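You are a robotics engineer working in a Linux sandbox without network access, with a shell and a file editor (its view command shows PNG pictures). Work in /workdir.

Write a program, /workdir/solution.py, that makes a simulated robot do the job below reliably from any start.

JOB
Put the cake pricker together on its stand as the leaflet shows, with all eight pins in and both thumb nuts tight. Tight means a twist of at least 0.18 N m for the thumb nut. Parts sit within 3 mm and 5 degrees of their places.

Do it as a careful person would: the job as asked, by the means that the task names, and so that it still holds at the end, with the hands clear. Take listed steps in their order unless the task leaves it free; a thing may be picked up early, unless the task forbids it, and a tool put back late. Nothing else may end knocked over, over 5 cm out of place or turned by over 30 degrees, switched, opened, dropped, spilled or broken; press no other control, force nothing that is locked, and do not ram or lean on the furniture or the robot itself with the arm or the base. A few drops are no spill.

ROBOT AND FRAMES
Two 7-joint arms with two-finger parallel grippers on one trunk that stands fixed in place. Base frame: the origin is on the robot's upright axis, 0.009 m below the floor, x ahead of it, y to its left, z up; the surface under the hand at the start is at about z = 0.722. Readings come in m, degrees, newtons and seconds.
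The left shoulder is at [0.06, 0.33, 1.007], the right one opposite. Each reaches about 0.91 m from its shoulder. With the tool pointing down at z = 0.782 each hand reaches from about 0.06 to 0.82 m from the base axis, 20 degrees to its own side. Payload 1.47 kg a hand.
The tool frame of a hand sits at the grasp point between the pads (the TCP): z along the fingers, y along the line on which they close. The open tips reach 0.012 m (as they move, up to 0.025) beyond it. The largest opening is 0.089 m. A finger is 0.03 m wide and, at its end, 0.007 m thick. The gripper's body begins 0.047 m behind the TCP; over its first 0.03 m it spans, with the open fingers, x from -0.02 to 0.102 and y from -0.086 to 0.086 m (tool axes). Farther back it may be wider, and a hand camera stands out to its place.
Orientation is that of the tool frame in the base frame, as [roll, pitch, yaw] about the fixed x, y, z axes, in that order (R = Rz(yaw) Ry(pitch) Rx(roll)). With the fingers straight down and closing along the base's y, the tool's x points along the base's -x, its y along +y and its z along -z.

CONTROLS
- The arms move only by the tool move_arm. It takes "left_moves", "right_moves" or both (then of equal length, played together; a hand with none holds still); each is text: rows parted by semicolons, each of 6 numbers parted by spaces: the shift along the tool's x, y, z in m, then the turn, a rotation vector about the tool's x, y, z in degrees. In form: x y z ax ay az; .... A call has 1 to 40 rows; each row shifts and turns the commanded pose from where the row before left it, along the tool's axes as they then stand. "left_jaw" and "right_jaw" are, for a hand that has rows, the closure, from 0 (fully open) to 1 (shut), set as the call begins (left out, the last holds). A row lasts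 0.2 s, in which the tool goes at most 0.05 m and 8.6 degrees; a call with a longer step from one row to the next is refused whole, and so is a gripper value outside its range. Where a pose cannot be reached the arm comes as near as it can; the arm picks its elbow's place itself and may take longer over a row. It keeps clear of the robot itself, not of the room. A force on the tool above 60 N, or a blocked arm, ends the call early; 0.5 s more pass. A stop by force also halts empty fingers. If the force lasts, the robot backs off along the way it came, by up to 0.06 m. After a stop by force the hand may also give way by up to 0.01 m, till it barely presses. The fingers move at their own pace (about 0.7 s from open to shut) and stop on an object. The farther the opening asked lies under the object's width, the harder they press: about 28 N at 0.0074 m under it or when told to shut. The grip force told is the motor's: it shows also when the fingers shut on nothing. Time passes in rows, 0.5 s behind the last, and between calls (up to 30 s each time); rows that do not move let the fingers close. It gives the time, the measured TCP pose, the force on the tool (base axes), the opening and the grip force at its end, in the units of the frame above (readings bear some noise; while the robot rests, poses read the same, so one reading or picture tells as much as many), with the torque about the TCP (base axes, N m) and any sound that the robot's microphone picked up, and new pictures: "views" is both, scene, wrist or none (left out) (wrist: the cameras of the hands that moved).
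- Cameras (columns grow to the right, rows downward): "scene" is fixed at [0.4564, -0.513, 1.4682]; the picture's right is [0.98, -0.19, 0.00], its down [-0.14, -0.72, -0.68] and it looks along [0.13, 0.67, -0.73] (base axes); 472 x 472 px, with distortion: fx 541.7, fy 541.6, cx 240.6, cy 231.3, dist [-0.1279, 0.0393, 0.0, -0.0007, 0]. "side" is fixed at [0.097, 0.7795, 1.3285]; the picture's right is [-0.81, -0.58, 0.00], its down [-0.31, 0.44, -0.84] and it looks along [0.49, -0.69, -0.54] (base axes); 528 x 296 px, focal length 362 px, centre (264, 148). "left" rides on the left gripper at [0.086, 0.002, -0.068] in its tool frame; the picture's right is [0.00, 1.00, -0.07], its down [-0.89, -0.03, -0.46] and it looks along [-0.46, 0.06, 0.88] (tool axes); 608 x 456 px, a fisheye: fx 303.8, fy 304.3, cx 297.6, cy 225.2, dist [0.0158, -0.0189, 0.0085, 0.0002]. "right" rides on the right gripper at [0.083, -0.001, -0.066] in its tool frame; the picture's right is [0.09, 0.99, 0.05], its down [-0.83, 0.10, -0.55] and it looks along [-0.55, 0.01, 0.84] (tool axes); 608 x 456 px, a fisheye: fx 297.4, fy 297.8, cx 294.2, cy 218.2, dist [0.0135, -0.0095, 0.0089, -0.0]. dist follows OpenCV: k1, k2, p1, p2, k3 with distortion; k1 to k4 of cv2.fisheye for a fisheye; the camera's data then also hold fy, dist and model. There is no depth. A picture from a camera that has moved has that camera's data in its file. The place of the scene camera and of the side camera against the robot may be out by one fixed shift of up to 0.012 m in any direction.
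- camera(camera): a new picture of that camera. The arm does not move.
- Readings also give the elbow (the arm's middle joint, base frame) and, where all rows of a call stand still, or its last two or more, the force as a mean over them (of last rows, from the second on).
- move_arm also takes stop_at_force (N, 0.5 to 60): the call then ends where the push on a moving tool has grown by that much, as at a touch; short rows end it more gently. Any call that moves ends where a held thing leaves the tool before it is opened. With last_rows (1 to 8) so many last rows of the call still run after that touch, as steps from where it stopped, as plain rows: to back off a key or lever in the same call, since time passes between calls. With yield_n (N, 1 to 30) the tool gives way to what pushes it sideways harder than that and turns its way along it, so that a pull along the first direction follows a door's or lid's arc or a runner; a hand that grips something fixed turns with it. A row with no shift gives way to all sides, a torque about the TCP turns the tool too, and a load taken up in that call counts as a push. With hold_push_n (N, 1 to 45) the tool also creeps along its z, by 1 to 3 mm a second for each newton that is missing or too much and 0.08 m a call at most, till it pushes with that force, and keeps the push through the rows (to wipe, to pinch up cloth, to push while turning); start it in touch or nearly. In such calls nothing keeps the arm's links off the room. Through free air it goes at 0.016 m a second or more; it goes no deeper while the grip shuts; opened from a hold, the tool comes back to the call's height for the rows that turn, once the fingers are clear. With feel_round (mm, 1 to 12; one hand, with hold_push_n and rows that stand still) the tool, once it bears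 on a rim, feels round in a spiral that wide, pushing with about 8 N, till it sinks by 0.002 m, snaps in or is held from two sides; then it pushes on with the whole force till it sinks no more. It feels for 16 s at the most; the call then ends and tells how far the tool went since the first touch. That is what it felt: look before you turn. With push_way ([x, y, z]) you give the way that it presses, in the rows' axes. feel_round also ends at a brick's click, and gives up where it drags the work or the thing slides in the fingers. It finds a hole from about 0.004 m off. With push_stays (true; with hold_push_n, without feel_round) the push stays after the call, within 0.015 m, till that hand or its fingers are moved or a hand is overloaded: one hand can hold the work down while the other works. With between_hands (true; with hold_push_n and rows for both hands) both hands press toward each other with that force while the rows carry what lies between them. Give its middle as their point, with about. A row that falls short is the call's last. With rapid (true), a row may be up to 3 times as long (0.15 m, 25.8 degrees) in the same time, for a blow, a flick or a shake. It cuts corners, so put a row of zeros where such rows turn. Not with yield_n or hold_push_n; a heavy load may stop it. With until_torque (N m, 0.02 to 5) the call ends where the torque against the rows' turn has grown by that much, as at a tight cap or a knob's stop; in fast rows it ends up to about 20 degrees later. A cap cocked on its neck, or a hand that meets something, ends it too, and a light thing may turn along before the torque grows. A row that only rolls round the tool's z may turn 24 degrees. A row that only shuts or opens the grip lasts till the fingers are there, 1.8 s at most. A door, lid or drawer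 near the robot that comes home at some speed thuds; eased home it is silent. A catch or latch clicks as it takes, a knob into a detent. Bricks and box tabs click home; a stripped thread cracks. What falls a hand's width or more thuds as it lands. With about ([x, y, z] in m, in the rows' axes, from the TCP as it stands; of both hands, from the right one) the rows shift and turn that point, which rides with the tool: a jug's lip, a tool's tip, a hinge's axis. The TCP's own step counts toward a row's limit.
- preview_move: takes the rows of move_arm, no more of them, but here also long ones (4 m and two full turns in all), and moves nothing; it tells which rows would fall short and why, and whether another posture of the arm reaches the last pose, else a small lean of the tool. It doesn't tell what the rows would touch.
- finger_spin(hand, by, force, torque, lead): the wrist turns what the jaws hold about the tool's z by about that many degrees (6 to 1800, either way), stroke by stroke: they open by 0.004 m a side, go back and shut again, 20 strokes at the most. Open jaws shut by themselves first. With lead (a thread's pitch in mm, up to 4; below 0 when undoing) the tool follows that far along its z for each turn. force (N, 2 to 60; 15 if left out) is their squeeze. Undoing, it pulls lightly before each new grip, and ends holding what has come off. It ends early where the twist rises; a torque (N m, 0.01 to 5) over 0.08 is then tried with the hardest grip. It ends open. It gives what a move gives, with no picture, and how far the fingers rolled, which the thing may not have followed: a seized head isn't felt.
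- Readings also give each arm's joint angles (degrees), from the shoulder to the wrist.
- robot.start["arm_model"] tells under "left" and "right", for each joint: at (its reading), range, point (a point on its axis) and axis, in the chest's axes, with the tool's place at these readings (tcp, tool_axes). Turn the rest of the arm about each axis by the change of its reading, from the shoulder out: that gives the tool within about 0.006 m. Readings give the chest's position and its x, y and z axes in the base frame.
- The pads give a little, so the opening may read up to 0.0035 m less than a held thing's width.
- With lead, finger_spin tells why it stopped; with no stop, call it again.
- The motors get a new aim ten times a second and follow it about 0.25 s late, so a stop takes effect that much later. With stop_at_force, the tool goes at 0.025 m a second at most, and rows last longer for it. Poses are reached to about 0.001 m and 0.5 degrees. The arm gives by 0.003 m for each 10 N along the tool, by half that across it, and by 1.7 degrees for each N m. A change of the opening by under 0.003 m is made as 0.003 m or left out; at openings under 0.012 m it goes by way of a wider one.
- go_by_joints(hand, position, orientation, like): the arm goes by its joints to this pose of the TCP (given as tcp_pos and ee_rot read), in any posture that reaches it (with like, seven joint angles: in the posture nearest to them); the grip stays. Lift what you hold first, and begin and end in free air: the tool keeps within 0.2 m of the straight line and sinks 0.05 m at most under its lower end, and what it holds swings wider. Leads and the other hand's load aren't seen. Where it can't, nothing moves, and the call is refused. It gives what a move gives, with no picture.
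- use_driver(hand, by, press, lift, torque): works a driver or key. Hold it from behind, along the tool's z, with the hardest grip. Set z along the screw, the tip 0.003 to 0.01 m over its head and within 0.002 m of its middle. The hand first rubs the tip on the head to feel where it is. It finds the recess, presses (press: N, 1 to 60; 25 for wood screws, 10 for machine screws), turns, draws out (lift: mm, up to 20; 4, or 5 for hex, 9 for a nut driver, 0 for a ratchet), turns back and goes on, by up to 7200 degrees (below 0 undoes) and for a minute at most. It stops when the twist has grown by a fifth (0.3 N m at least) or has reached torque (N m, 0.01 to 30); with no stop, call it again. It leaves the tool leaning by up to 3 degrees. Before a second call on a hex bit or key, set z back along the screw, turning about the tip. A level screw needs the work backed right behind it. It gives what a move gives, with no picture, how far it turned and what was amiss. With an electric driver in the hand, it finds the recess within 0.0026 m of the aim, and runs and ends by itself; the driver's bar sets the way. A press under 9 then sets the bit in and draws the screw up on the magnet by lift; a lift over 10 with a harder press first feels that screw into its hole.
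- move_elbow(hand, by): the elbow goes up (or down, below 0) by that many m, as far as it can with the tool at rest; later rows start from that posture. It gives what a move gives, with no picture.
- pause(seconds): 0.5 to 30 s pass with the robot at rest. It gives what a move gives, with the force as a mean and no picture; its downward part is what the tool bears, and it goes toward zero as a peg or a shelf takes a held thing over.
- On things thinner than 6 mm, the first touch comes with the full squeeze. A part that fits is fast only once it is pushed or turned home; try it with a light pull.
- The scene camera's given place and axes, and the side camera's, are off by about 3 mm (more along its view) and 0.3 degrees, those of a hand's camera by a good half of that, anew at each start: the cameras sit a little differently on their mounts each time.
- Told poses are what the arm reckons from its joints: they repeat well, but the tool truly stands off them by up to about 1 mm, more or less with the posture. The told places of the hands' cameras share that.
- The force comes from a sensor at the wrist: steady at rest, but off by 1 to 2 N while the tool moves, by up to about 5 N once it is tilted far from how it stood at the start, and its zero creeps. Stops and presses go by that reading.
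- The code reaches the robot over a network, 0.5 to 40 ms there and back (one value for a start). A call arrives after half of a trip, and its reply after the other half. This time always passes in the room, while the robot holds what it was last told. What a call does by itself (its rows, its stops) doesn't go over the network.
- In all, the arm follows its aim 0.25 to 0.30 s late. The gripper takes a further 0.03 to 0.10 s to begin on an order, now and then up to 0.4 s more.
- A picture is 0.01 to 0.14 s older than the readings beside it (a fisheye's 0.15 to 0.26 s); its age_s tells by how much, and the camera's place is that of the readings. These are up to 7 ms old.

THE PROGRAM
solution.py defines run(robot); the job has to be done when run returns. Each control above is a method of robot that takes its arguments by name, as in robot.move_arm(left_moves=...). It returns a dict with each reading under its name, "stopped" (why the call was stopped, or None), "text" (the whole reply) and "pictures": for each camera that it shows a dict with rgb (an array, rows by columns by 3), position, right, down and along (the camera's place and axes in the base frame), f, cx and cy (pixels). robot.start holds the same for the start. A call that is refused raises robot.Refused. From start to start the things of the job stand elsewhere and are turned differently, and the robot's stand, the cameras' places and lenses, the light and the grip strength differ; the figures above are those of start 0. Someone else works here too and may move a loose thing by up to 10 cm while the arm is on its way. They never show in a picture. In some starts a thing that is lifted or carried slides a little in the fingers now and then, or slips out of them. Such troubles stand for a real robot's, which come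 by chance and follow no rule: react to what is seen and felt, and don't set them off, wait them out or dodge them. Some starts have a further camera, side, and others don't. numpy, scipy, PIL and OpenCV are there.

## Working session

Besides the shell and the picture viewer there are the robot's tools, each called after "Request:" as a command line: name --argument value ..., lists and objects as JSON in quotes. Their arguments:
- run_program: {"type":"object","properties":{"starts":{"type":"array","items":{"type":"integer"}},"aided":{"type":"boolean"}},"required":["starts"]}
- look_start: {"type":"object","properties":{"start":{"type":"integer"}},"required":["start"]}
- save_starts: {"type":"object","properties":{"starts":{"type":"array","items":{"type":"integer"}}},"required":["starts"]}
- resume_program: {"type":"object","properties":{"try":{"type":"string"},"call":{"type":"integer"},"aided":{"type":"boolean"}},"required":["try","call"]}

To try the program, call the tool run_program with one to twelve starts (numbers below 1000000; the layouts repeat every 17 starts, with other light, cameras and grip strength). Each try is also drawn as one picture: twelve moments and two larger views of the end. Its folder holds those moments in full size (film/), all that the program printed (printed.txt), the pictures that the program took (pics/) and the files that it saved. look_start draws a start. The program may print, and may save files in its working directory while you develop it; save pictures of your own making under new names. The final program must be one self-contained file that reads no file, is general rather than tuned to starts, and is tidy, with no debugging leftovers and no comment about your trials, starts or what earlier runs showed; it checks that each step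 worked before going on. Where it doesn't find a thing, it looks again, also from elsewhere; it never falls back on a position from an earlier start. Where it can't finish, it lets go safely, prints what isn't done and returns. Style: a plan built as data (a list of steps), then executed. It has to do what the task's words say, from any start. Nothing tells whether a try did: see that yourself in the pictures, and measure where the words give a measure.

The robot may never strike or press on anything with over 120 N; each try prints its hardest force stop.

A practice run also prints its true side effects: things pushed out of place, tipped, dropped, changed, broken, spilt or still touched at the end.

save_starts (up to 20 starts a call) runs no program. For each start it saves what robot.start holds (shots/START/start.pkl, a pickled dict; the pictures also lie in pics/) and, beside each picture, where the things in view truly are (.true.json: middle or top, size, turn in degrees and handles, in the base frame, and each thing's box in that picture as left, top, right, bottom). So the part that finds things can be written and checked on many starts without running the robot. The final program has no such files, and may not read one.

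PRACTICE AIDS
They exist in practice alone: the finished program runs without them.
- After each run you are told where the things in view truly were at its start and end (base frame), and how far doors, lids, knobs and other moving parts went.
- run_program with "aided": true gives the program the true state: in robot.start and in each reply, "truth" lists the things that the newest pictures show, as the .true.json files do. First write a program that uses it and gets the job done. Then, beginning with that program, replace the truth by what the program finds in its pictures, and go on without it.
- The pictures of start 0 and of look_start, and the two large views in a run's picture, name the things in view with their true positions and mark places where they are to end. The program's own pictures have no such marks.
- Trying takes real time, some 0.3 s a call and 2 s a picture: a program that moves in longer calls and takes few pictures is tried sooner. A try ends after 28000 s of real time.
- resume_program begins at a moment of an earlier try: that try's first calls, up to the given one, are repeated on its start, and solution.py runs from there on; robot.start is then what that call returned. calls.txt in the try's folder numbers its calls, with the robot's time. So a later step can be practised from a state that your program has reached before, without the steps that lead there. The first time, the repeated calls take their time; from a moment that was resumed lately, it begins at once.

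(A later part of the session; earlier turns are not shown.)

```bash
cd /workdir; cat src/40_hand.py src/50_job.py
```

```text
# ---------------------------------------------------------------- the hands

FULL_OPENING = 0.089
FINGER_HALF = 0.015
CAMERA_AT = np.array([0.085, 0.0, -0.067])
EASY_POSTURE = [0, 0, 0, 130, 0, 60, 0]


def attitude(heading, lean=0.0):
    """Tool axes with the camera side toward the heading and the fingers leaning that way from plumb."""
    return Rotation.from_euler("ZY", (heading, -lean), degrees=True).as_matrix() @ np.diag([1.0, -1.0, -1.0])


def tool_heading(axes):
    return bearing(axes[:, 1]) + 90


def tool_for(point, axes, held_at):
    """The tool pose that brings a point given in tool axes to a point in the room."""
    return Pose(point - axes @ np.asarray(held_at, float), axes)


def pinch(point, heading, lean, width):
    """The tool pose for a grip of this width at a point, with the fingers' lowest edge level with it."""
    inset = np.clip(1.5 * MM / np.tan(np.radians(max(abs(lean), 1))), min(width / 4, 6 * MM), FINGER_HALF)
    inset *= np.clip((48 - abs(lean)) / 16, 0, 1)
    side = 1 if lean >= 0 else -1
    corner = (-side * FINGER_HALF, 0, tip_reach(width))
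    return tool_for(point - toward(heading) * side * inset, attitude(heading, lean), corner)


def upright_lean(held):
    """The lean of the tool at which a held part stands upright."""
    return np.degrees(np.arctan2(held.axes[0, 2], -held.axes[2, 2]))


@cache
def gripper_hull(opening):
    """Points on the outside of the fingers, their linkage, the camera and the wrist (tool axes)."""
    gap, tip = opening / 2 / MM, tip_reach(opening) / MM
    parts = [box(np.linspace(-20, 102, 13), (-24, 0, 24), (-47, -71, -95)), cylinder(46, range(-200, -79, 20)),
             cylinder(100, (-215,)), cylinder(116, (-250,))]
    for side, back in itertools.product((-1, 1), range(0, 73, 8)):
        outer = np.interp(back, (0, 8, 16, 26, 38, 50, 72), (7, 8, 12, 15, 22, 34, 52))
        half, across = 15 if back < 48 else 20, side * np.linspace(gap, gap + outer, 2 + back // 32)
        parts.append(box(np.linspace(-half, half, 5), across, (tip - back,)))
    return np.vstack(parts)


def crowding(tool, opening, obstacles):
    """A cost that grows as the gripper at this pose comes near the obstacles."""
    gap = clearance(tool.at(gripper_hull(opening)), obstacles) / MM
    return max(0, 12 - gap) + 15 * max(0, 4 - gap)


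class Hand:
    """One arm with its gripper and camera. Its aim is the pose last commanded."""

    def __init__(self, robot, side):
        self.robot, self.side = robot, side
        self.sign = 1 if side == "left" else -1
        self.reply = robot.start
        self.aim, self.set_down_at = self.pose, None
        self.mount, self.gains = np.zeros(3), np.ones(3, np.float32)
        model = robot.start["arm_model"][side]
        joints = np.array(model["point"])
        self.shoulder = joints[0] + robot.start["chest position"]
        self.span = norm(joints[3] - joints[0]) + norm(joints[4] - joints[3])
        wrist, along = model["tcp"] - joints[5], np.array(model["axis"][6])
        self.wrist_offset, self.tool_length = norm(np.cross(wrist, along)), abs(wrist @ along)

    def reading(self, name):
        return self.reply[f"{self.side}_{name}"]

    @property
    def pose(self):
        axes = Rotation.from_euler("xyz", self.reading("ee_rot"), degrees=True).as_matrix()
        return Pose(self.reading("tcp_pos"), axes)

    @property
    def width(self):
        return self.reading("width")

    @property
    def force(self):
        return np.array(self.reading("contact_force"))

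    @property
    def twist(self):
        return self.reading("wrist_torque")[2]

    def outward(self, point):
        return bearing(point - self.shoulder)

    def wrist_turn(self, pose):
        return wrap(tool_heading(pose.axes) - self.outward(pose.place))

    def spare_reach(self, pose):
        """How much farther the arm could stretch with the tool at this pose; negative if out of reach."""
        flange = (pose.at((0, 0, -self.tool_length)) - self.shoulder) @ pose.axes
        return self.span - np.hypot(flange[2], norm(flange[:2]) - self.wrist_offset)

    def within_reach(self, pose):
        """The pose, drawn toward the shoulder at its height if it is too far out."""
        for _ in range(5):
            pose = pose.shifted(toward(self.outward(pose.place)) * min(0, self.spare_reach(pose) - 0.5 * MM))
        return pose

    def strain(self, pose):
        """A cost that grows as a pose nears the end of the arm's reach or of the wrist's range."""
        spare = self.spare_reach(pose) / MM
        return (max(0, 15 - spare) + 200 * max(0, 2 - spare)
                + 0.02 * abs(self.wrist_turn(pose)) + 2 * max(0, abs(self.wrist_turn(pose)) - 135))

    def call(self, control, **arguments):
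        self.reply = getattr(self.robot, control)(**arguments)
        return self.reply

    def view(self):
        """The picture in the last reply."""
        return View(self.reply["pictures"][self.side], self.pose, self.width).corrected(self.mount, self.gains)

    def path(self, goals, step):
        """Poses a row apart that lead through the goals, turning the wrist the way its range allows."""
        poses, here = [], self.aim
        forearm, bend, roll = self.reading("joint angles")[4:]
        wrist = self.sign * (roll + forearm * np.cos(np.radians(bend)))
        wrist += wrap(self.wrist_turn(here) - wrist)
        for goal in goals:
            swing = wrap(tool_heading(goal.axes) - tool_heading(here.axes))
            if abs(swing) > 20:
                swing = self.wrist_turn(goal) - wrist + self.outward(goal.place) - self.outward(here.place)
            wrist += swing - self.outward(goal.place) + self.outward(here.place)
            rest = turn_vector((turn(UP, swing) @ here.axes).T @ goal.axes)
            count = max(1, int(np.ceil(max(norm(goal.place - here.place) / step, (abs(swing) + norm(rest)) / 8))))
            for t in np.arange(1, count + 1) / count:
                axes = turn(UP, swing * t) @ here.axes @ turn(rest, norm(rest) * t)
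                poses.append(self.within_reach(Pose(here.place + t * (goal.place - here.place), axes)))
            here = goal
        return poses

    def play(self, poses, opening=None, look=False, **options):
        """Run through the poses, one a row; tells whether a touch or the like ended it early."""
        for first in range(0, len(poses), 40):
            rows = []
            for pose in poses[first:first + 40]:
                row = np.append(self.aim.local(pose.place), turn_vector(self.aim.axes.T @ pose.axes))
                rows.append(" ".join(f"{value:.6f}" for value in row))
                self.aim = pose
            arguments = {f"{self.side}_moves": "; ".join(rows), **options}
            if opening is not None:
                arguments[f"{self.side}_jaw"] = float(np.clip(1 - opening / FULL_OPENING, 0, 1))
            if look and first + 40 >= len(poses):
                arguments["views"] = "wrist"
            if self.call("move_arm", **arguments)["stopped"]:
                self.aim = self.pose
                return True
        return False

    def move(self, *goals, step=0.04, opening=None, look=False):
        """Move through free air and come to rest."""
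        goals = goals or [self.aim]
        for _ in range(3):
            poses = self.path(goals, step)
            if self.play(poses + poses[-1:] * 2, opening, look):
                raise Setback(f"the {self.side} hand was stopped: {self.reply['stopped']}")
            if norm(self.pose.at(CAMERA_AT) - self.aim.at(CAMERA_AT)) < 2.5 * MM:
                return
            self.aim, goals = self.pose, goals[-1:]
            if norm(self.force) > 8:
                raise Setback(f"the {self.side} hand met something on its way")
        raise OutOfReach(f"the {self.side} hand did not reach its pose")

    def look(self, *goals, step=0.04, opening=None):
        self.move(*goals, step=step, opening=opening, look=True)
        return self.view()

    def feel(self, goal, force, step=0.002):
        """Move gently toward a goal; tells whether something was touched on the way."""
        before = self.force
        return self.play(self.path([goal] * 3, step), stop_at_force=force) or norm(self.force - before) > force

    def weigh(self):
        """The downward force that the tool bears at rest."""
        return -self.call("pause", seconds=1.0)[f"{self.side}_mean force"][2]

    def set_opening(self, opening):
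        self.play([self.aim] * 3, opening)

    def grip(self, width, name):
        self.set_opening(0)
        self.set_down_at = self.aim
        if abs(self.width - width) > 1.5 * MM + 0.06 * width:
            raise Setback(f"the {self.side} hand did not get a proper hold of the {name}")

    @property
    def holds(self):
        return self.set_down_at is not None and self.width > 1.5 * MM

    def release(self):
        """Open the fingers a little and draw them back."""
        self.set_opening(self.width + 8 * MM)
        self.set_down_at = None
        self.move(self.aim.backed(0.055), step=0.015)

    def spin(self, angle, torque):
        """Screw the nut between the fingers on by an angle at most; tells whether it resisted with the torque."""
        stopped = self.call("finger_spin", hand=self.side, by=angle, force=15, torque=torque, lead=0.8)["stopped"]
        self.aim = self.pose
        if stopped and "twist" not in stopped:
            raise Setback(f"the {self.side} hand was stopped: {stopped}")
        return bool(stopped)

    def unwind(self, goal):
        """Take up a pose in free air with the elbow high and the rolling joints far from their ends."""
        if np.abs(self.reading("joint angles")[::2]).max() > 100:
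            orientation = Rotation.from_matrix(goal.axes).as_euler("xyz", degrees=True)
            with suppress(self.robot.Refused):
                self.call("go_by_joints", hand=self.side, position=goal.place.tolist(),
                          orientation=orientation.tolist(), like=EASY_POSTURE)
            self.aim = self.pose
        with suppress(self.robot.Refused):
            self.call("move_elbow", hand=self.side, by=0.3)


# ---------------------------------------------------------------- the workplace

# Rounds of looks over the table: for each hand, places of the TCP (x, y) and leans.
SWEEPS = ({"right": ((0.57, -0.32, 28), (0.64, -0.08, 32)), "left": ((0.58, 0.48, 28), (0.62, 0.22, 32))},
          {"left": ((0.70, 0.12, 38), (0.71, 0.42, 36)), "right": ((0.72, -0.32, 38), (0.72, -0.10, 40))},
          {"right": ((0.46, -0.02, 12), (0.45, -0.30, 12)), "left": ((0.45, 0.42, 12), (0.46, 0.14, 12))})

# The stand and the flat parts that are stacked on it, with the heights of their origins above its top.
Layer = namedtuple("Layer", "name shape level fit find")
STAND_LAYER = Layer("stand", STAND, 0.0, partial(fit_outline, STAND), find_stand)
PLATE_LAYER = Layer("pin plate", PLATE, PLATE_LEVEL, fit_plate, find_plate)
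COVER_LAYER = Layer("cover", COVER, COVER_LEVEL, partial(fit_outline, COVER), find_cover)

ANY_WAY = freedom(0.01, 0.01, 5, 5)
ON_THE_LEVEL = freedom(0.01, 0.5 * MM, 0, 5)
IN_PLAIN_SIGHT = np.array([0.039, 0.0, 0.117])


class Workplace:
    """What is known of the table and the parts, and how the hands get about and look."""

    def __init__(self, robot):
        self.hands = {side: Hand(robot, side) for side in ("left", "right")}
        self.table = np.mean([hand.pose.place[2] for hand in self.hands.values()]) - 0.3
        self.size = np.ones(3)
        self.stand, self.top, self.filled = None, STAND_LAYER, set()
        self.loose, self.pins, self.strays, self.nuts, self.block = {}, [], [], [], None
        self.screwed_on, self.attempt, self.tried = set(), 0, []

    @property
    def tall(self):
        return self.size[2]

    @property
    def travel_height(self):
        return self.table + 0.035 + 0.165 * self.tall

    @property
    def open_spot(self):
        """A point on the open table in front of the stand."""
        spots = self.stand.at(box((0, -70, 70), (135,), (0,))) * FLAT + UP * self.table
        return max(spots, key=lambda spot: min([0.08] + [norm(nut.place - spot) for nut in self.nuts]))

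    def home(self, layer):
        """The pose of a layer on the stand."""
        return self.stand.raised(layer.level * self.tall)

    def obstacles(self):
        """The things that stand on the table, each as a pose and a box."""
        rooms = STAND_ROOM + COVER_ROOM * (self.top is COVER_LAYER) + [NUT_ROOM + STUDS[k] for k in self.screwed_on]
        rooms += [room + PIN_HOLES[k] for room in PIN_ROOM for k in self.filled]
        found = [(self.stand, room) for room in rooms] + [(self.block, BLOCK)]
        found += [(self.loose.get("cover"), corners) for corners in (*COVER.solids, KNOB)]
        found += [(pin, HEAD.solids[0]) for pin in self.pins] + [(nut, NUT.solids[0]) for nut in self.nuts]
        return [(pose, corners) for pose, corners in found if pose is not None]

    def obstacles_round(self, part, floor):
        """The obstacles that rise above a part's floor; behind the stand the leaflet may lean close beyond it."""
        found = [(pose, corners) for pose, corners in self.obstacles()
                 if pose is not part and pose.at(corners)[:, 2].max() > floor + 3 * MM]
        ahead, aside, _ = part.place - self.stand.place
        if ahead > 0.05 and abs(aside) < 0.3 and floor < self.table + 0.02:
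            wall = Pose(part.place + (max(0.055, 0.13 - ahead), 0, 0), turn((0, 1, 0), 25))
            found.append((wall, box((0, 200), (-200, 200), (-50, 300))))
        return found

    def hazard(self, tool, opening, obstacles):
        """A cost that grows as the gripper nears the obstacles, or its camera or the wrist the table."""
        hull = gripper_hull(opening)
        height = (tool.at(hull[hull[:, 2] < -0.04])[:, 2].min() - self.table) / MM
        return crowding(tool, opening, obstacles) + max(0, 30 - height) + 15 * max(0, 12 - height)

    # ---- getting about

    def rest(self, hand):
        place = np.array([0.40, 0.56 * hand.sign, self.table + 0.28])
        if norm(hand.aim.place - place) > 0.1:
            goal = Pose(place, attitude(hand.outward(place)))
            with suppress(OutOfReach):
                hand.move(*self.route(hand, goal))
            hand.unwind(goal)

    def clear_hands(self):
        for hand in sorted(self.hands.values(), key=lambda hand: -hand.aim.place[2]):
            self.rest(hand)

    def take_turn(self, hand):
        """Send the other hand to its resting place."""
        for other in self.hands.values():
            if other is not hand:
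                self.rest(other)

    def way_up(self, pose):
        """Poses that lead to the travelling height and an easy lean: first straight up, then also back."""
        rise = max(0, self.travel_height - pose.place[2])
        first, lean = min(rise, 0.04), 180 - pose.tilt
        back = pose.axes[:, 2] * FLAT * min(1.2, -1.8 * pose.axes[2, 2])
        top = pose.raised(rise).shifted(-back * (rise - first))
        if lean > 45:
            return [pose.raised(first), top.turned(turn(np.cross(UP, pose.axes[:, 2]), lean - 40))]
        return [pose.raised(first), top] if rise > MM else []

    def route(self, hand, goal):
        """Poses that lead to a goal over everything that stands on the table."""
        here = hand.aim
        if norm((goal.place - here.place) * FLAT) < 0.015 and norm(turn_vector(here.axes.T @ goal.axes)) < 12:
            return [goal]
        return self.way_up(here) + self.way_up(goal)[::-1] + [goal]

    def travel(self, hand, goal, **options):
        """Bring a hand to a goal; by way of its resting place if its joints have wound too far for that."""
        self.take_turn(hand)
        try:
            hand.move(*self.route(hand, goal), **options)
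        except OutOfReach:
            self.rest(hand)
            hand.move(*self.route(hand, goal), **options)

    def go_and_look(self, hand, goal, opening=None):
        self.travel(hand, goal, opening=opening, look=True)
        return hand.view()

    def nearest_hand(self, point):
        return min(self.hands.values(), key=lambda hand: norm(hand.shoulder - point))

    def in_reach(self, point):
        return norm(self.nearest_hand(point).shoulder - point) < 0.98

    # ---- finding the parts

    def sweep(self, looks):
        views = []
        for side, places in looks.items():
            hand, own = self.hands[side], []
            self.clear_hands()
            for x, y, lean in places:
                place = np.array([x, y, self.table + 0.27])
                goal = Pose(place, attitude(hand.outward(place) / 2, lean))
                own.append(hand.look(*self.route(hand, goal), opening=FULL_OPENING))
            if not hand.mount.any():
                hand.mount, hand.gains = mount_error(own), colour_gains(own)
            views += [view.corrected(hand.mount, hand.gains) for view in own]
        return views

    def survey(self):
        """Look over the table, from further places as long as something is missing or setbacks go on."""
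        views = []
        for looks in SWEEPS:
            views += self.sweep(looks)
            seen = self.track_stand(views) if self.stand is not None else self.measure_stand(views)
            if seen and self.take_stock(views) and self.attempt < 3:
                return
        if not seen:
            raise Setback(f"the {self.top.name} is not to be seen")

    def seats(self):
        """Where the middles of the pins' heads belong."""
        return self.home(PLATE_LAYER).at(PIN_HOLES + UP * HEAD_HEIGHT / 2)

    def loose_heads(self, views):
        """The middles of the heads of the pins that are not in the plate."""
        seated = [self.seats()[hole] + cylinder(6.5, (-6, 6)) for hole in self.filled]
        heads = find_heads([view.without(seated) for view in views])
        return np.reshape([head for head in heads if self.in_reach(head)], (-1, 3))

    def measure_stand(self, views):
        """Find the stand for the first time, and from it the table's height and the parts' size."""
        heads = self.loose_heads(views)
        if not len(heads):
            return False
        level = np.abs(heads[:, None, 2] - heads[None, :, 2]) < 4 * MM
        height = np.median(heads[level[level.sum(1).argmax()], 2]) - HEAD_HEIGHT / 2
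        unknown = freedom(0.02, 0.02, 0, 10, 0.1, 0.1)
        stand = find_stand(views, height, self.size, unknown)
        if stand is None:
            return False
        self.table = stand.place[2] - STAND_TOP * stand.size[2]
        hand = self.nearest_hand(stand.place)
        close = self.go_and_look(hand, tool_for(stand.place, attitude(hand.outward(stand.place), 15), IN_PLAIN_SIGHT))
        stand, share = fit_outline(STAND, stand, views + [close], unknown)
        if min(share, fit_outline(STAND, stand, [close], ON_THE_LEVEL)[1]) < 0.55:
            return False
        self.stand, self.size = stand, stand.size
        self.table = stand.place[2] - STAND_TOP * self.tall
        return True

    def take_stock(self, views):
        """Note where the parts lie that are still to be put on; tells whether all were found."""
        height, free = self.table + 0.026 * self.tall, freedom(0.02, 0.01, 2, 10)
        self.loose = {layer.name: layer.find(views, height, self.size, free)
                      for layer in (PLATE_LAYER, COVER_LAYER) if layer.level > self.top.level}
        enough_pins = self.top is COVER_LAYER or self.sort_pins(self.loose_heads(views))
        return self.sort_nuts(views) and enough_pins and None not in self.loose.values()

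    def may_be_stray(self, point, seats):
        level = self.table - 3 * MM < point[2] < self.stand.place[2] + 0.07
        return level and self.in_reach(point) and np.all(norm(seats - point) > 9 * MM)

    def sort_pins(self, heads):
        """Tell the pins that stand at their block from those that have strayed; tells whether all are there."""
        known = [pin.place for pin in self.pins]
        standing = np.abs(heads[:, 2] - self.stand.place[2] - HEAD_HEIGHT / 2) < 9 * MM
        if self.top is STAND_LAYER and standing.any():
            standing &= norm(heads - np.median(heads[standing], axis=0)) < 0.16
            self.locate_block(heads[standing])
        else:
            standing &= np.array([any(norm(head - place) < 5 * MM for place in known) for head in heads], bool)
        seats = self.seats()[sorted(self.filled)]
        self.pins = [Pose(head, None, self.size) for head in heads[standing]]
        self.strays = [head for head in heads[~standing] if self.may_be_stray(head, seats)]
        return len(self.pins) + len(self.strays) + len(self.filled) >= len(PIN_HOLES)

    def locate_block(self, heads):
        """Find the block by the pattern of the pins in it, which may match with a shift of whole holes."""
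        block, count = match_pattern(heads, BLOCK_HOLES * self.size, 0.1, 5 * MM)
        if count >= 4:
            middles = block.at(box((-40, 0, 40), (-50, 0, 50), (0,)) * self.size)
            self.block = Pose(middles[norm(middles - heads.mean(0)).argmin()], block.axes, self.size)

    def sort_nuts(self, views):
        """Note the loose nuts, which count as strays after a setback with them; tells whether all are there."""
        wanted, cover = len(STUDS) - len(self.screwed_on), self.home(COVER_LAYER)
        seats = cover.at(np.vstack([STUDS + UP * rise for rise in (0, 0.008, 0.016, 0.024)]))
        nuts = find_nuts(views, self.table + 4 * MM, self.size)
        self.nuts = [nut for nut in nuts if self.may_be_stray(nut.place, seats)][:wanted]
        if self.top is COVER_LAYER:
            lumps = [lump for lump in find_lumps(views)
                     if self.may_be_stray(lump, seats) and find_fallen_nut(views, lump, self.size)]
            self.strays = distinct([nut.at(NUT_MIDDLE) for nut in self.nuts] + lumps, 0.02)
        return len(self.strays if self.top is COVER_LAYER else self.nuts) >= wanted

    def track_stand(self, views):
        """Note where the stand is now, judged by the topmost part on it; tells whether that was seen."""
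        guess = self.home(self.top)
        pose, share = self.top.fit(guess, views, ON_THE_LEVEL)
        if share < 0.55:
            pose = self.top.find(views, guess.place[2], self.size, ON_THE_LEVEL)
        if pose is not None:
            self.stand = Pose(self.stand.place + pose.place - guess.place, turn(UP, pose.heading % 180), self.size)
        return pose is not None

    def watch(self, hand, lean=0, opening=None):
        """Take a close look at the stand, from higher up first if it is not where it was."""
        for rise in (0, 0.12, 0):
            point = self.home(self.top).place
            goal = tool_for(point, attitude(hand.outward(point), lean), IN_PLAIN_SIGHT)
            goal = goal.raised(rise + max(0, point[2] + 0.04 + 0.073 * self.tall - goal.place[2]))
            view = self.go_and_look(hand, goal, opening)
            if self.track_stand([view]) and not rise and norm(self.home(self.top).place - point) < 0.03:
                return view
        raise Setback(f"the {self.top.name} is not where it was")

    def count_pins(self, hand, lean=0):
        """Note which holes of the plate have a pin in them."""
        view, plate = self.watch(hand, lean, FULL_OPENING), self.home(PLATE_LAYER)
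        (empty, _), (filled, _) = match_holes(view, plate_marks(view, plate.place), plate, 3 * MM)
        self.filled = self.filled - empty | filled
        self.strays = [head for head in self.strays if self.may_be_stray(head, self.seats()[sorted(self.filled)])]

    def look_round(self, point):
        """Close views of a point from four places, two of them slanted enough to see under the plate."""
        hand, views = self.nearest_hand(point), []
        heading, room = hand.outward(point), norm((point - hand.shoulder) * FLAT) - 0.36
        for back, aside in ((0.2, 0.07), (0.2, -0.07), (0.06, -0.07), (0.06, 0.07)):
            back = min(back, room)
            place = point * FLAT + turn(UP, heading) @ (-back, aside, self.travel_height - 0.02)
            goal = Pose(place, attitude(heading, max(0, 125 * back)))
            views.append(hand.look(goal) if views else self.go_and_look(hand, goal, FULL_OPENING))
        return views
```

```bash
cd /workdir; cat src/60_steps.py
```

```text
# ---------------------------------------------------------------- the steps

# How a flat part is handled: the width gripped, the room left round it, where on it and from which
# headings it may be gripped, and how far it slides down its guides.
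Handling = namedtuple("Handling", "width room points headings travel")
HANDLING = {"pin plate": Handling(PLATE_WIDTH, 12 * MM, box((0, -20, 20), (0,), (-6,)), (0, 180), DOWEL_HEIGHT),
            "cover": Handling(KNOB_WIDTH, 20 * MM, box((0,), (0,), (15,)), range(0, 360, 15), STUD_HEIGHT - HEAD_HEIGHT)}

# How a round part is handled: its outside, the width gripped, how far above its underside the fingers end, their
# opening beforehand, the turns of the hand worth trying when it stands and when it lies, and the tilts it rests at.
Kind = namedtuple("Kind", "name shape outside width lift opening swings skews rests")
PIN_KIND = Kind("pin", HEAD, cylinder(5.3, (-5, 5)), HEAD_WIDTH, 1.2 * MM, 21 * MM,
                (0, -25, 25, -50, 50), (0, -20, 20, -40, 40, -75, 75, 90), (90 + LYING_SLOPE,))
NUT_KIND = Kind("thumb nut", NUT, np.vstack([*NUT.solids, NUT_COLLAR]), NUT_WIDTH, 2.5 * MM, 40 * MM,
                range(-120, 121, 10), (0, -15, 15), (0, 90, 180))

# Twists in N m: at which a nut bears on the cover, from which it is tight, and which is aimed at.
SNUG, TIGHT, FIRM = 0.1, 0.18, 0.22

# A way to take a round part; the fingers may be shifted toward the heading where room is short.
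Grasp = namedtuple("Grasp", "kind part hand heading lean shift")


def grip_pose(grasp, part, rise):
    """The tool pose for a grasp on a part at this pose, with the fingers ending so far above its underside."""
    point = underside(grasp.kind, part) + UP * rise + toward(grasp.heading) * grasp.shift
    return pinch(point, grasp.heading, grasp.lean, grasp.kind.width)


def likeness(a, b):
    """How far two grasps are the same, from 0 to 1."""
    unlike = abs(wrap(a.heading - b.heading, 180)) / 50 + abs(a.lean - b.lean) / 150 + 0.2 * (a.hand is not b.hand)
    return max(0, 1 - unlike) * (norm(a.part.place - b.part.place) < 0.01)


def lies(part):
    return 20 < part.tilt < 160


def squared(held):
    """The pose in the tool frame that a round part takes when the fingers close on its sides or its ends."""
    axis = held.axes[:, 2]
    square = turn_onto(axis, axis * ((1, 0, 1) if abs(axis[1]) < 0.8 else (0, 1, 0)))
    return Pose(held.place * (1, 0, 1), square @ held.axes, held.size)


def underside(kind, part):
    """The point under a round part's origin on what it rests on."""
    return part.place * FLAT + UP * part.at(kind.outside)[:, 2].min()


class Job(Workplace):
    """The steps of the assembly. Each ends with a check and raises Setback if that fails."""

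    # ---- the plate and the cover

    def mount(self, layer):
        hand, held = self.fetch_flat(layer)
        self.lower_flat(layer, hand, held)
        hand.release()
        home = self.home(layer)
        view = self.go_and_look(hand, tool_for(home.place, attitude(hand.outward(home.place)), IN_PLAIN_SIGHT))
        pose, share = layer.fit(home, [view], freedom(0.01, 0.005, 1.5, 5))
        if share < 0.55 or norm(pose.at(STUDS) - home.at(STUDS)).max() > 5 * MM:
            raise Setback(f"the {layer.name} does not sit in its place")
        self.top = layer
        if layer is COVER_LAYER:
            self.strays = []
        del self.loose[layer.name]
        self.track_stand([view])

    def seat(self, layer, hand, held):
        """The tool pose at which the held part is in its place, whichever way round is easier."""
        home = self.home(layer)
        tools = [ORIGIN.carried(held, home.turned(turn(UP, angle))) for angle in (0, 180)]
        return min(tools, key=lambda tool: hand.strain(tool.raised(0.025)))

    def fetch_flat(self, layer):
        """Pick up the plate or the cover; gives the hand and the part's pose in its tool frame."""
        part, handling = self.loose.get(layer.name), HANDLING[layer.name]
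        if part is None:
            raise Setback(f"the {layer.name} is not to be seen")
        width = handling.width * self.size[0]
        opening = width + handling.room
        obstacles = [obstacle for obstacle in self.obstacles() if obstacle[0] is not part]
        options = []
        for hand, point, heading, lean in itertools.product(self.hands.values(), handling.points * self.size,
                                                            handling.headings, range(0, 50, 8)):
            grip = pinch(point, heading, lean, width)
            take, put = grip.carried(ORIGIN, part), self.seat(layer, hand, ORIGIN.carried(grip, ORIGIN))
            cost = hand.strain(take.raised(0.04)) + hand.strain(put.raised(0.025)) + crowding(take, opening, obstacles)
            options.append((cost + 0.4 * lean + 0.4 * abs(point[0]) / MM + 4 * abs(toward(heading)[0]), hand, grip))
        _, hand, grip = cheapest(options)
        view = self.go_and_look(hand, grip.carried(ORIGIN, part).raised(0.06), opening)
        part, share = layer.fit(part, [view], ANY_WAY, 0.01)
        if share < 0.7:
            raise Setback(f"the {layer.name} is not where it was")
        if part.tilt < 2:
            part = layer.fit(Pose(part.place, turn(UP, part.heading), self.size), [view], freedom(0.01, 0.01, 0, 5))[0]
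        self.reach_round(hand, grip.carried(ORIGIN, part), 0.035, 2 * MM)
        held = part.carried(hand.pose, ORIGIN)
        hand.grip(width, layer.name)
        return hand, held

    def reach_round(self, hand, tool, above, slack):
        """Lower the open fingers round a part; they may touch down within some slack of the pose."""
        hand.move(tool.raised(above))
        if hand.feel(tool, 3, 0.003):
            if hand.pose.place[2] > tool.place[2] + slack:
                raise Setback(f"the {hand.side} fingers met something on their way down")
            hand.move(hand.aim.raised(MM))

    def past_the_load(self, hand, view, seat):
        """A tool pose from which the camera sees most of the stand past the part that is held."""
        home, options = self.home(self.top), []
        marks = np.vstack([solid * (share, 1, 1) for solid in self.top.shape.solids for share in (1, 0.8, 0.5)])
        for swing, ahead, aside in itertools.product(range(-90, 91, 30), (0.02, 0.045, 0.07, 0.1), (0, -0.07, 0.07)):
            heading = tool_heading(seat.axes) + swing
            shift = UP * 0.05 - ahead * toward(heading) + aside * toward(heading + 90)
            tool = hand.within_reach(seat.turned(turn(UP, swing), home.place).shifted(shift))
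            seen = view.sees(home.carried(tool, view.tool).at(marks)).mean()
            slant = norm((tool.at(CAMERA_AT) - home.place) * FLAT)
            options.append((0.01 * hand.strain(tool.raised(-0.05)) + 2 * slant + 5 * max(0, shift[0]) - seen, tool))
        return cheapest(options)[1]

    def check_load(self, layer, view, held):
        """Measure how a part sits in the hand, and leave what it hides out of the view."""
        part, share = layer.fit(held.carried(ORIGIN, view.tool), [view], freedom(0.005, 0.003, 2, 3), 8 * MM)
        if share < 0.55:
            raise Setback(f"the {layer.name} has shifted in the fingers")
        view.hide(part.at(layer.shape.solids[0] * (1.02, 1.07, 1)))
        return part.carried(view.tool, ORIGIN)

    def lower_flat(self, layer, hand, held):
        """Lower the held plate or cover over its guides until it rests at its full depth."""
        hand.move(hand.aim.raised(0.03), step=0.01)
        view = hand.look(*self.way_up(hand.aim))
        held = self.check_load(layer, view, held)
        above = HANDLING[layer.name].travel * self.tall + 5 * MM
        for offset in (np.zeros(3), *search_pattern(1.2, 1.3, 1.3)):
            view = self.go_and_look(hand, self.past_the_load(hand, view, self.seat(layer, hand, held)))
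            held = self.check_load(layer, view, held)
            if not self.track_stand([view]):
                raise Setback(f"the {self.top.name} is not where it was")
            seat = self.seat(layer, hand, held).shifted(offset)
            hand.move(seat.raised(0.045), seat.raised(above), step=0.02)
            if not hand.feel(seat.raised(-6 * MM), 6, 1.5 * MM):
                raise Setback(f"the {layer.name} met nothing where it should rest")
            if hand.pose.place[2] < seat.place[2] + 3 * MM:
                return
            hand.move(hand.aim.raised(0.02), step=0.005)
        raise Setback(f"the {layer.name} does not go down")

    # ---- round parts

    def hold_upright(self, kind, goal, hand, held):
        """The cost and the easiest tool pose for holding a round part upright at a goal over the stand."""
        lean, options = upright_lean(held), [(np.inf, None)]
        if abs(held.axes[1, 2]) > 0.5 or kind is NUT_KIND and not -1 < lean < 53:
            return options[0]
        for swing in (0,) * int(lean > -20) + (-135, -90, 90, 135) * int(lean < -1):
            axes = attitude(hand.outward(goal) + swing, lean)
            tool = tool_for(goal, turn_onto(axes @ held.axes[:, 2], UP) @ axes, held.place)
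            cost = hand.strain(tool.raised(0.05)) + 0.2 * abs(swing) + 0.3 * abs(lean) + 3 * max(0, lean - 70)
            if not -1 < lean < 45:
                cost += self.hazard(tool, PIN_KIND.opening, self.obstacles())
            options.append((cost, tool))
        return cheapest(options)

    def hold_at_rest(self, kind, hand, held):
        """The cost and the tool pose for setting a round part on the open table, upright or pointing a handy way."""
        options = [(np.inf, None)]
        for lean in range(-32, 53, 4):
            part = held.turned(attitude(0, lean))
            options += [(0.3 * abs(lean) + 2 * abs(part.tilt - rest) + rest - kind.rests[0], lean, part)
                        for rest in kind.rests if abs(part.tilt - rest) < 11]
        if len(options) == 1:
            return options[0]
        (cost, lean, part), spot = cheapest(options), self.open_spot
        heading = hand.outward(spot) + lies(part) * (hand.sign * 55 - bearing(-part.axes[:, 2]))
        tool = tool_for(spot + part.place - underside(kind, part), attitude(heading, lean), held.place)
        return cost + hand.strain(tool.raised(0.06)) + self.hazard(tool, kind.opening, self.obstacles()), tool

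    def choose_grasp(self, kind, parts, put):
        """The cost and the easiest way to take one of some round parts and to put it somewhere.

        A part that lies on its side is best gripped across its axis; ways that have failed are shunned.
        """
        options = [(700, None)]
        for part, hand in itertools.product(parts, self.hands.values()):
            around = self.obstacles_round(part, underside(kind, part)[2])
            if lies(part):
                leans, along = range(-32, 49, 16), bearing(part.axes[:, 2])
                headings = [(along + skew + side, min(abs(skew), 60)) for skew in kind.skews for side in (0, 180)]
            else:
                leans, headings = range(0, 53, 4), [(hand.outward(part.place) + swing, 0) for swing in kind.swings]
            stances = [(lean, shift * MM) for shift in (0, 6, -6) for lean in leans if abs(lean) < 9 or not shift]
            for (heading, cost), (lean, shift) in itertools.product(headings, stances):
                grasp = Grasp(kind, part, hand, heading, lean, shift)
                take = grip_pose(grasp, part, kind.lift)
                cost += 0.3 * abs(lean) + 4 * abs(shift) / MM + hand.strain(take.raised(0.06))
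                cost += 70 * sum(likeness(grasp, other) for other in self.tried)
                if cost < cheapest(options)[0]:
                    cost += self.hazard(take, kind.opening, around)
                    cost += 3 * self.hazard(take.backed(0.04), kind.opening, around)
                    options.append((cost + put(hand, squared(part.carried(take, ORIGIN)))[0], grasp))
        return cheapest(options)

    def pick_up(self, grasp):
        """Grip and lift a loose round part after feeling for the surface under it; gives its pose in the tool frame."""
        self.tried.append(grasp)
        kind, part, hand = grasp[:3]
        tool = grip_pose(grasp, part, 0)
        views = [self.go_and_look(hand, tool.backed(0.12), kind.opening), hand.look(tool.backed(0.04))]
        found = fit_outline(kind.shape, part, views, freedom(0.005, 0.002))[0]
        found, share = fit_outline(kind.shape, found, views[1:], freedom(0.002), 2 * MM)
        if share < 0.42:
            raise Setback(f"the {kind.name} is not where it was")
        tool = grip_pose(grasp, found, 4 * MM)
        hand.move(tool.backed(0.03))
        if not hand.feel(tool, 3, 0.003):
            hand.feel(tool.raised(-0.01), 3)
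        floor, heights = hand.pose.at(gripper_hull(kind.opening))[:, 2].min(), found.at(kind.outside)[:, 2]
        if floor > heights.max() - 3 * MM:
            raise Setback(f"the {hand.side} fingers met something on their way down")
        found = self.settled(kind, found, floor - heights.min(), views[1])
        rise = floor + 0.4 * MM - underside(kind, found)[2]
        hand.move(grip_pose(grasp, found, rise if kind is PIN_KIND else max(rise, kind.lift)))
        held = squared(found.carried(hand.aim, ORIGIN))
        hand.grip(kind.width * self.size[0], kind.name)
        self.nuts = [nut for nut in self.nuts if nut is not part]
        hand.set_down_at = self.hold_at_rest(kind, hand, held)[1] or hand.aim
        self.lift_out(kind, hand, held)
        return held

    def settled(self, kind, part, error, view):
        """The pose of a round part once its floor has been felt higher than expected by an error.

        A fallen nut whose body lies on the floor, with no room for the collar, is upside down.
        """
        doubt = (2.8 if self.attempt < 2 else 1.5) * MM
        if kind is NUT_KIND and part.tilt < 20 and self.attempt and doubt < error < 6 * MM:
            return overturned(part)
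        if abs(error) < 4 * MM:
            return fit_outline(kind.shape, part.raised(error), [view], freedom(0.005), 3 * MM)[0]
        return part

    def lift_out(self, kind, hand, held):
        """Lift a gripped round part clear; if it or a finger is under the plate, draw it out sideways first."""
        points = np.vstack([held.at(SHAFT if kind is PIN_KIND else kind.outside), gripper_hull(kind.width)])
        x, y, z = self.stand.local(hand.aim.at(points)).T
        side = np.sign(np.median(y))
        shift = (PLATE_WIDTH / 2 + 7 * MM - side * y)[(z < -3 * MM) & (np.abs(x) < 0.095)].max(initial=0)
        if shift > 0 and hand.aim.at(held.place)[2] < self.stand.place[2]:
            hand.move(hand.aim.raised(3 * MM))
            hand.feel(hand.aim.shifted(self.stand.axes[:, 1] * side * shift), 4, 0.004)
        hand.move(hand.aim.raised(SHAFT_LENGTH * self.tall + 0.012), step=0.012)

    def inspect(self, kind, place):
        """The pose of a round part that has fallen or been laid down near a place; None if there is none."""
        views = self.look_round(place)
        middles = self.loose_heads(views) if kind is PIN_KIND else find_lumps(views)
        middles = [middle for middle in middles if norm((middle - place) * (1, 1, 4)) < 0.08]
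        if not middles:
            return None
        middle = min(middles, key=lambda point: norm(point - place))
        if middle[2] < self.stand.place[2]:
            views = [view.without([self.home(PLATE_LAYER).at(PLATE.solids[0] * (1.02, 1.07, 1))]) for view in views]
        if kind is PIN_KIND:
            return find_pin(views, middle, self.table, self.size)
        return find_fallen_nut(views, middle, self.size)

    def next_stray(self, kind):
        """The pose of one of the strays, another one with each attempt; None if none proves to be a part."""
        part = None
        while self.strays and part is None:
            part = self.inspect(kind, self.strays.pop(self.attempt % len(self.strays)))
        return part

    def fetch_stray(self, kind, part, put):
        """Take a stray part so that it can be held upright, laying it out on the open table as often as that needs."""
        self.nuts = [nut for nut in self.nuts if norm(nut.place - part.place) > 0.015]
        for limit in (75, 75, 100, 150, 300):
            askew = lies(part) and underside(kind, part)[2] > self.table + 3 * MM
            cost, grasp = self.choose_grasp(kind, [part], put)
            if cost > limit or askew:
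                grasp = self.choose_grasp(kind, [part], partial(self.hold_at_rest, kind))[1] or grasp
            if grasp is None:
                raise Setback(f"the fingers cannot get at the {kind.name}")
            hand, held = grasp.hand, self.pick_up(grasp)
            if put(hand, held)[0] < limit and not askew:
                return hand, held
            self.tried.pop()
            laid = held.carried(ORIGIN, hand.set_down_at)
            self.let_go()
            part = self.inspect(kind, laid.place)
            if part is None:
                break
            if kind is NUT_KIND and part.axes[:, 2] @ laid.axes[:, 2] < -0.5:
                part = overturned(part)
        raise Setback(f"the {kind.name} does not come to lie handily")

    # ---- the pins

    def fetch_pin(self, put):
        """Take a stray pin soon after it fell or at the end, else one from the block, loosely standing ones first."""
        stray = self.next_stray(PIN_KIND) if self.attempt in (1, 2) or not self.pins else None
        if stray:
            return self.fetch_stray(PIN_KIND, stray, put)
        loose = [pin for pin in self.pins if self.block and norm(self.block.at(BLOCK_HOLES) - pin.place).min() > 6 * MM]
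        for pins in [[pin] for pin in sorted(loose, key=lambda pin: pin.place[2])] + [self.pins]:
            cost, grasp = self.choose_grasp(PIN_KIND, pins, put)
            if cost < 60:
                break
        if grasp is None:
            raise Setback("no pin is to be seen within reach")
        return grasp.hand, self.draw_pin(grasp)

    def draw_pin(self, grasp):
        """Grip a pin that stands at the block by its head and draw it out; gives its pose in the tool frame."""
        self.tried.append(grasp)
        _, pin, hand, heading, lean, _ = grasp
        tool = pinch(pin.place + UP * 0.035 - 0.015 * toward(heading), heading, lean, HEAD_WIDTH)
        view = self.go_and_look(hand, tool, PIN_KIND.opening)
        found, share = fit_outline(HEAD, pin, [view], freedom(0.005), 4 * MM)
        self.pins.remove(pin)
        if share < 0.65:
            raise Setback("the pin is not where it was")
        self.reach_round(hand, grip_pose(grasp, found, PIN_KIND.lift), 0.016, 3.5 * MM)
        held = squared(found.carried(hand.aim, ORIGIN))
        hand.grip(HEAD_WIDTH * self.size[0], "pin")
        self.lift_out(PIN_KIND, hand, held)
        return held

    def sight_pin(self, hand, held, plainness):
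        """Hold a pin over the open table and see where its point is; gives its pose in the tool frame."""
        lean = max(upright_lean(held), 0)
        place = self.stand.at((0, 0.11 + 1.5 * MM * lean, 0)) * FLAT + UP * self.travel_height
        view = self.go_and_look(hand, Pose(place, attitude(hand.outward(place), lean)))
        pin, score = find_point(view, held.carried(ORIGIN, view.tool))
        seen = pin.carried(view.tool, ORIGIN)
        return seen if score > plainness and angle_between(seen.axes[:, 2], held.axes[:, 2]) > 2.5 else held

    def thread_pin(self, hole, hand, held):
        """Feel for a hole with the held pin's point and lower the pin most of the way; tells whether it went in."""
        length, studs = SHAFT_LENGTH * self.tall, STUD_HEIGHT * self.tall
        seat = self.hold_upright(PIN_KIND, self.over_hole(hole), hand, held)[1].raised(-studs)
        self.travel(hand, seat.raised(length + 0.011), step=0.02)
        for offset in search_pattern(1.5, 5, 3.2):
            tool = seat.shifted(turn(UP, tool_heading(seat.axes)) @ offset)
            if offset.any():
                hand.move(hand.aim.raised(3 * MM), tool.raised(hand.aim.place[2] + 2 * MM - tool.place[2]), step=0.003)
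            if not hand.feel(tool.raised(length - 6 * MM), 2.5, MM):
                clear_of_studs = hole in range(2, 6) and abs(upright_lean(held)) < 33
                hand.feel(tool.raised(0.013 if clear_of_studs else studs + 2 * MM), 3, 0.004)
                return True
        return False

    def over_hole(self, hole):
        """Where the head of a pin in a hole is while the fingers on it are still above the studs."""
        return self.home(PLATE_LAYER).at(PIN_HOLES[hole] + UP * (HEAD_HEIGHT / 2 + STUD_HEIGHT))

    def insert_pin(self, hole):
        """Fetch a pin, find the hole with its point and let it slide home."""
        if self.attempt:
            self.count_pins(self.nearest_hand(self.stand.place))
        if hole in self.filled:
            return
        hand, held = self.fetch_pin(partial(self.hold_upright, PIN_KIND, self.over_hole(hole)))
        lean = min(abs(upright_lean(held)), 32)
        for plainness in (1.1, 0.6):
            sighted = self.sight_pin(hand, held, plainness) if upright_lean(held) < 30 else held
            self.watch(hand, lean)
            if self.thread_pin(hole, hand, sighted):
                break
        else:
            raise Setback("the pin does not find its hole")
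        hand.release()
        self.count_pins(hand, lean)
        if hole not in self.filled:
            raise Setback("the pin does not sit in its hole")

    def check_pins(self):
        """Count the pins once more, and fill any hole that has come empty."""
        self.count_pins(self.nearest_hand(self.stand.place))
        for hole in BACK_ROW + FRONT_ROW:
            if hole not in self.filled:
                self.insert_pin(hole)

    # ---- the thumb nuts

    def stud(self, number):
        """The point at which a stud comes through the cover."""
        return self.home(COVER_LAYER).at(STUDS[number])

    def fetch_nut(self, put):
        stray = self.next_stray(NUT_KIND)
        if stray:
            return self.fetch_stray(NUT_KIND, stray, put)
        grasp = self.choose_grasp(NUT_KIND, self.nuts, put)[1]
        if grasp is None:
            raise Setback("no thumb nut is to be seen within reach")
        return grasp.hand, self.pick_up(grasp)

    def start_nut(self, number):
        """Set a nut on a stud with a small turn, and make sure with a light pull that its thread has caught."""
        hand, held = self.fetch_nut(partial(self.hold_upright, NUT_KIND, self.stud(number) + UP * NUT_HEIGHT))
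        view = self.watch(hand, upright_lean(held))
        nut, share = fit_outline(NUT, held.carried(ORIGIN, view.tool), [view], freedom(0.003), 3 * MM)
        if share < 0.55:
            raise Setback("the thumb nut has shifted in the fingers")
        stud, tip = self.stud(number), (STUD_HEIGHT + PLATE_LEVEL - COVER_LEVEL) * self.tall
        seat = view.tool.turned(turn(UP, hand.outward(stud) + 10 - tool_heading(view.tool.axes)), nut.place)
        seat = seat.shifted(stud + UP * NUT_HEIGHT * self.tall - nut.place)
        hand.move(seat.raised(0.06), seat.raised(tip + 9 * MM), step=0.02)
        on_the_table, hand.set_down_at = hand.set_down_at, seat.raised(tip)
        for offset in search_pattern(1.3, 4, 2.7):
            shift = turn(UP, hand.outward(stud)) @ offset
            hand.move(seat.shifted(shift).raised(hand.aim.place[2] - seat.place[2]))
            unloaded = hand.weigh()
            if not hand.feel(seat.shifted(shift), 4, MM):
                raise Setback("the thumb nut met nothing where the stud should be")
            pressed = hand.aim.raised(-0.7 * MM)
            hand.move(*(pressed.turned(turn(UP, -angle), stud + shift) for angle in range(0, 21, 4)))
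            hand.move(hand.aim.raised(6 * MM), step=0.002)
            if hand.weigh() > unloaded + 0.8:
                break
        else:
            hand.set_down_at = on_the_table
            raise Setback("the thumb nut does not catch the thread")
        hand.feel(hand.aim.raised(-9 * MM), 3, MM)
        hand.release()

    def look_at_stud(self, hand, number):
        """Bring open fingers over a stud; gives the gap under the nut on it, or None if there is none."""
        stud, height = self.stud(number), NUT_HEIGHT * self.tall
        tool = pinch(stud, hand.outward(stud), 0, NUT_WIDTH)
        view = hand.look(*self.route(hand, tool.raised(0.07)), tool.raised(0.04), opening=NUT_KIND.opening)
        guess = Pose(stud + UP * (height + 3 * MM), None, self.size)
        nut, share = fit_outline(NUT, guess, [view], freedom(0.3 * MM, 0.01))
        return nut.place[2] - stud[2] - height if share > 0.45 else None

    def reach_nut(self, number):
        """Bring open fingers straight down round the nut on a stud; gives the hand."""
        hand = self.nearest_hand(self.stud(number))
        self.watch(hand, opening=NUT_KIND.opening)
        gap = self.look_at_stud(hand, number)
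        if gap is None:
            raise Setback("the thumb nut is not on its stud")
        self.reach_round(hand, hand.aim.raised(max(gap, 0) + 3.5 * MM - 0.04), NUT_HEIGHT, 2 * MM)
        return hand

    def screw_on(self, number):
        """Start a nut on a stud, unless one is there already, and spin it down until it bears on the cover."""
        hand = self.nearest_hand(self.stud(number))
        if self.attempt:
            self.watch(hand)
        if not self.attempt or self.look_at_stud(hand, number) is None:
            self.start_nut(number)
        hand = self.reach_nut(number)
        bears = any(hand.spin(1080, SNUG) for _ in range(5))
        hand.release()
        if not bears:
            raise Setback("the thumb nut does not come to bear on the cover")
        self.screwed_on.add(number)

    def tighten(self, number):
        """Twist a nut home bit by bit until the wrist feels it tight, pressing the stand down meanwhile."""
        if self.attempt:
            self.screw_on(number)
        hand = self.reach_nut(number)
        idle, twists = hand.twist, [0.0] * 4
        press = partial(hand.play, hold_push_n=12, push_stays=True)
        hand.set_opening(0)
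        press([hand.aim] * 4)
        for _ in range(7):
            press([hand.aim.turned(turn(UP, -angle)) for angle in (5, 10)])
            twists = twists[1:] + [hand.twist - idle]
            if np.mean(twists) >= FIRM:
                break
        hand.play([hand.aim.raised(6 * MM)] * 4, NUT_KIND.opening)
        hand.aim = hand.pose
        hand.release()
        if np.mean(twists) < TIGHT:
            raise Setback(f"the thumb nut still turns under {TIGHT} N m")
        print(f"Thumb nut {number + 1} took a mean twist of {np.mean(twists):.2f} N m over its last 40 degrees.")

    # ---- after a setback

    def set_down(self, hand, goal):
        """Lower what a hand holds until it touches, feeling for the hole if it came out of one."""
        self.travel(hand, goal.raised(0.065))
        for offset in search_pattern(1.5, 2.7, 2.7):
            tool = goal.shifted(offset)
            hand.move(tool.raised(hand.aim.place[2] + 2 * MM - tool.place[2]))
            hand.feel(tool.raised(-3 * MM), 3, 0.003)
            if hand.aim.place[2] < tool.place[2] + 0.02:
                return

    def let_go(self):
        """Set down what the hands hold, on the open table if its place is out of reach, and draw the fingers back."""
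        for hand in sorted(self.hands.values(), key=lambda hand: hand.aim.place[2]):
            if hand.holds and norm(hand.aim.place - hand.set_down_at.place) > 0.012:
                try:
                    self.set_down(hand, hand.set_down_at)
                except OutOfReach:
                    self.set_down(hand, pinch(self.open_spot, hand.outward(self.open_spot), 0, hand.width))
            if hand.holds or hand.aim.place[2] < self.travel_height - 0.04:
                hand.release()
            hand.set_down_at = None
```

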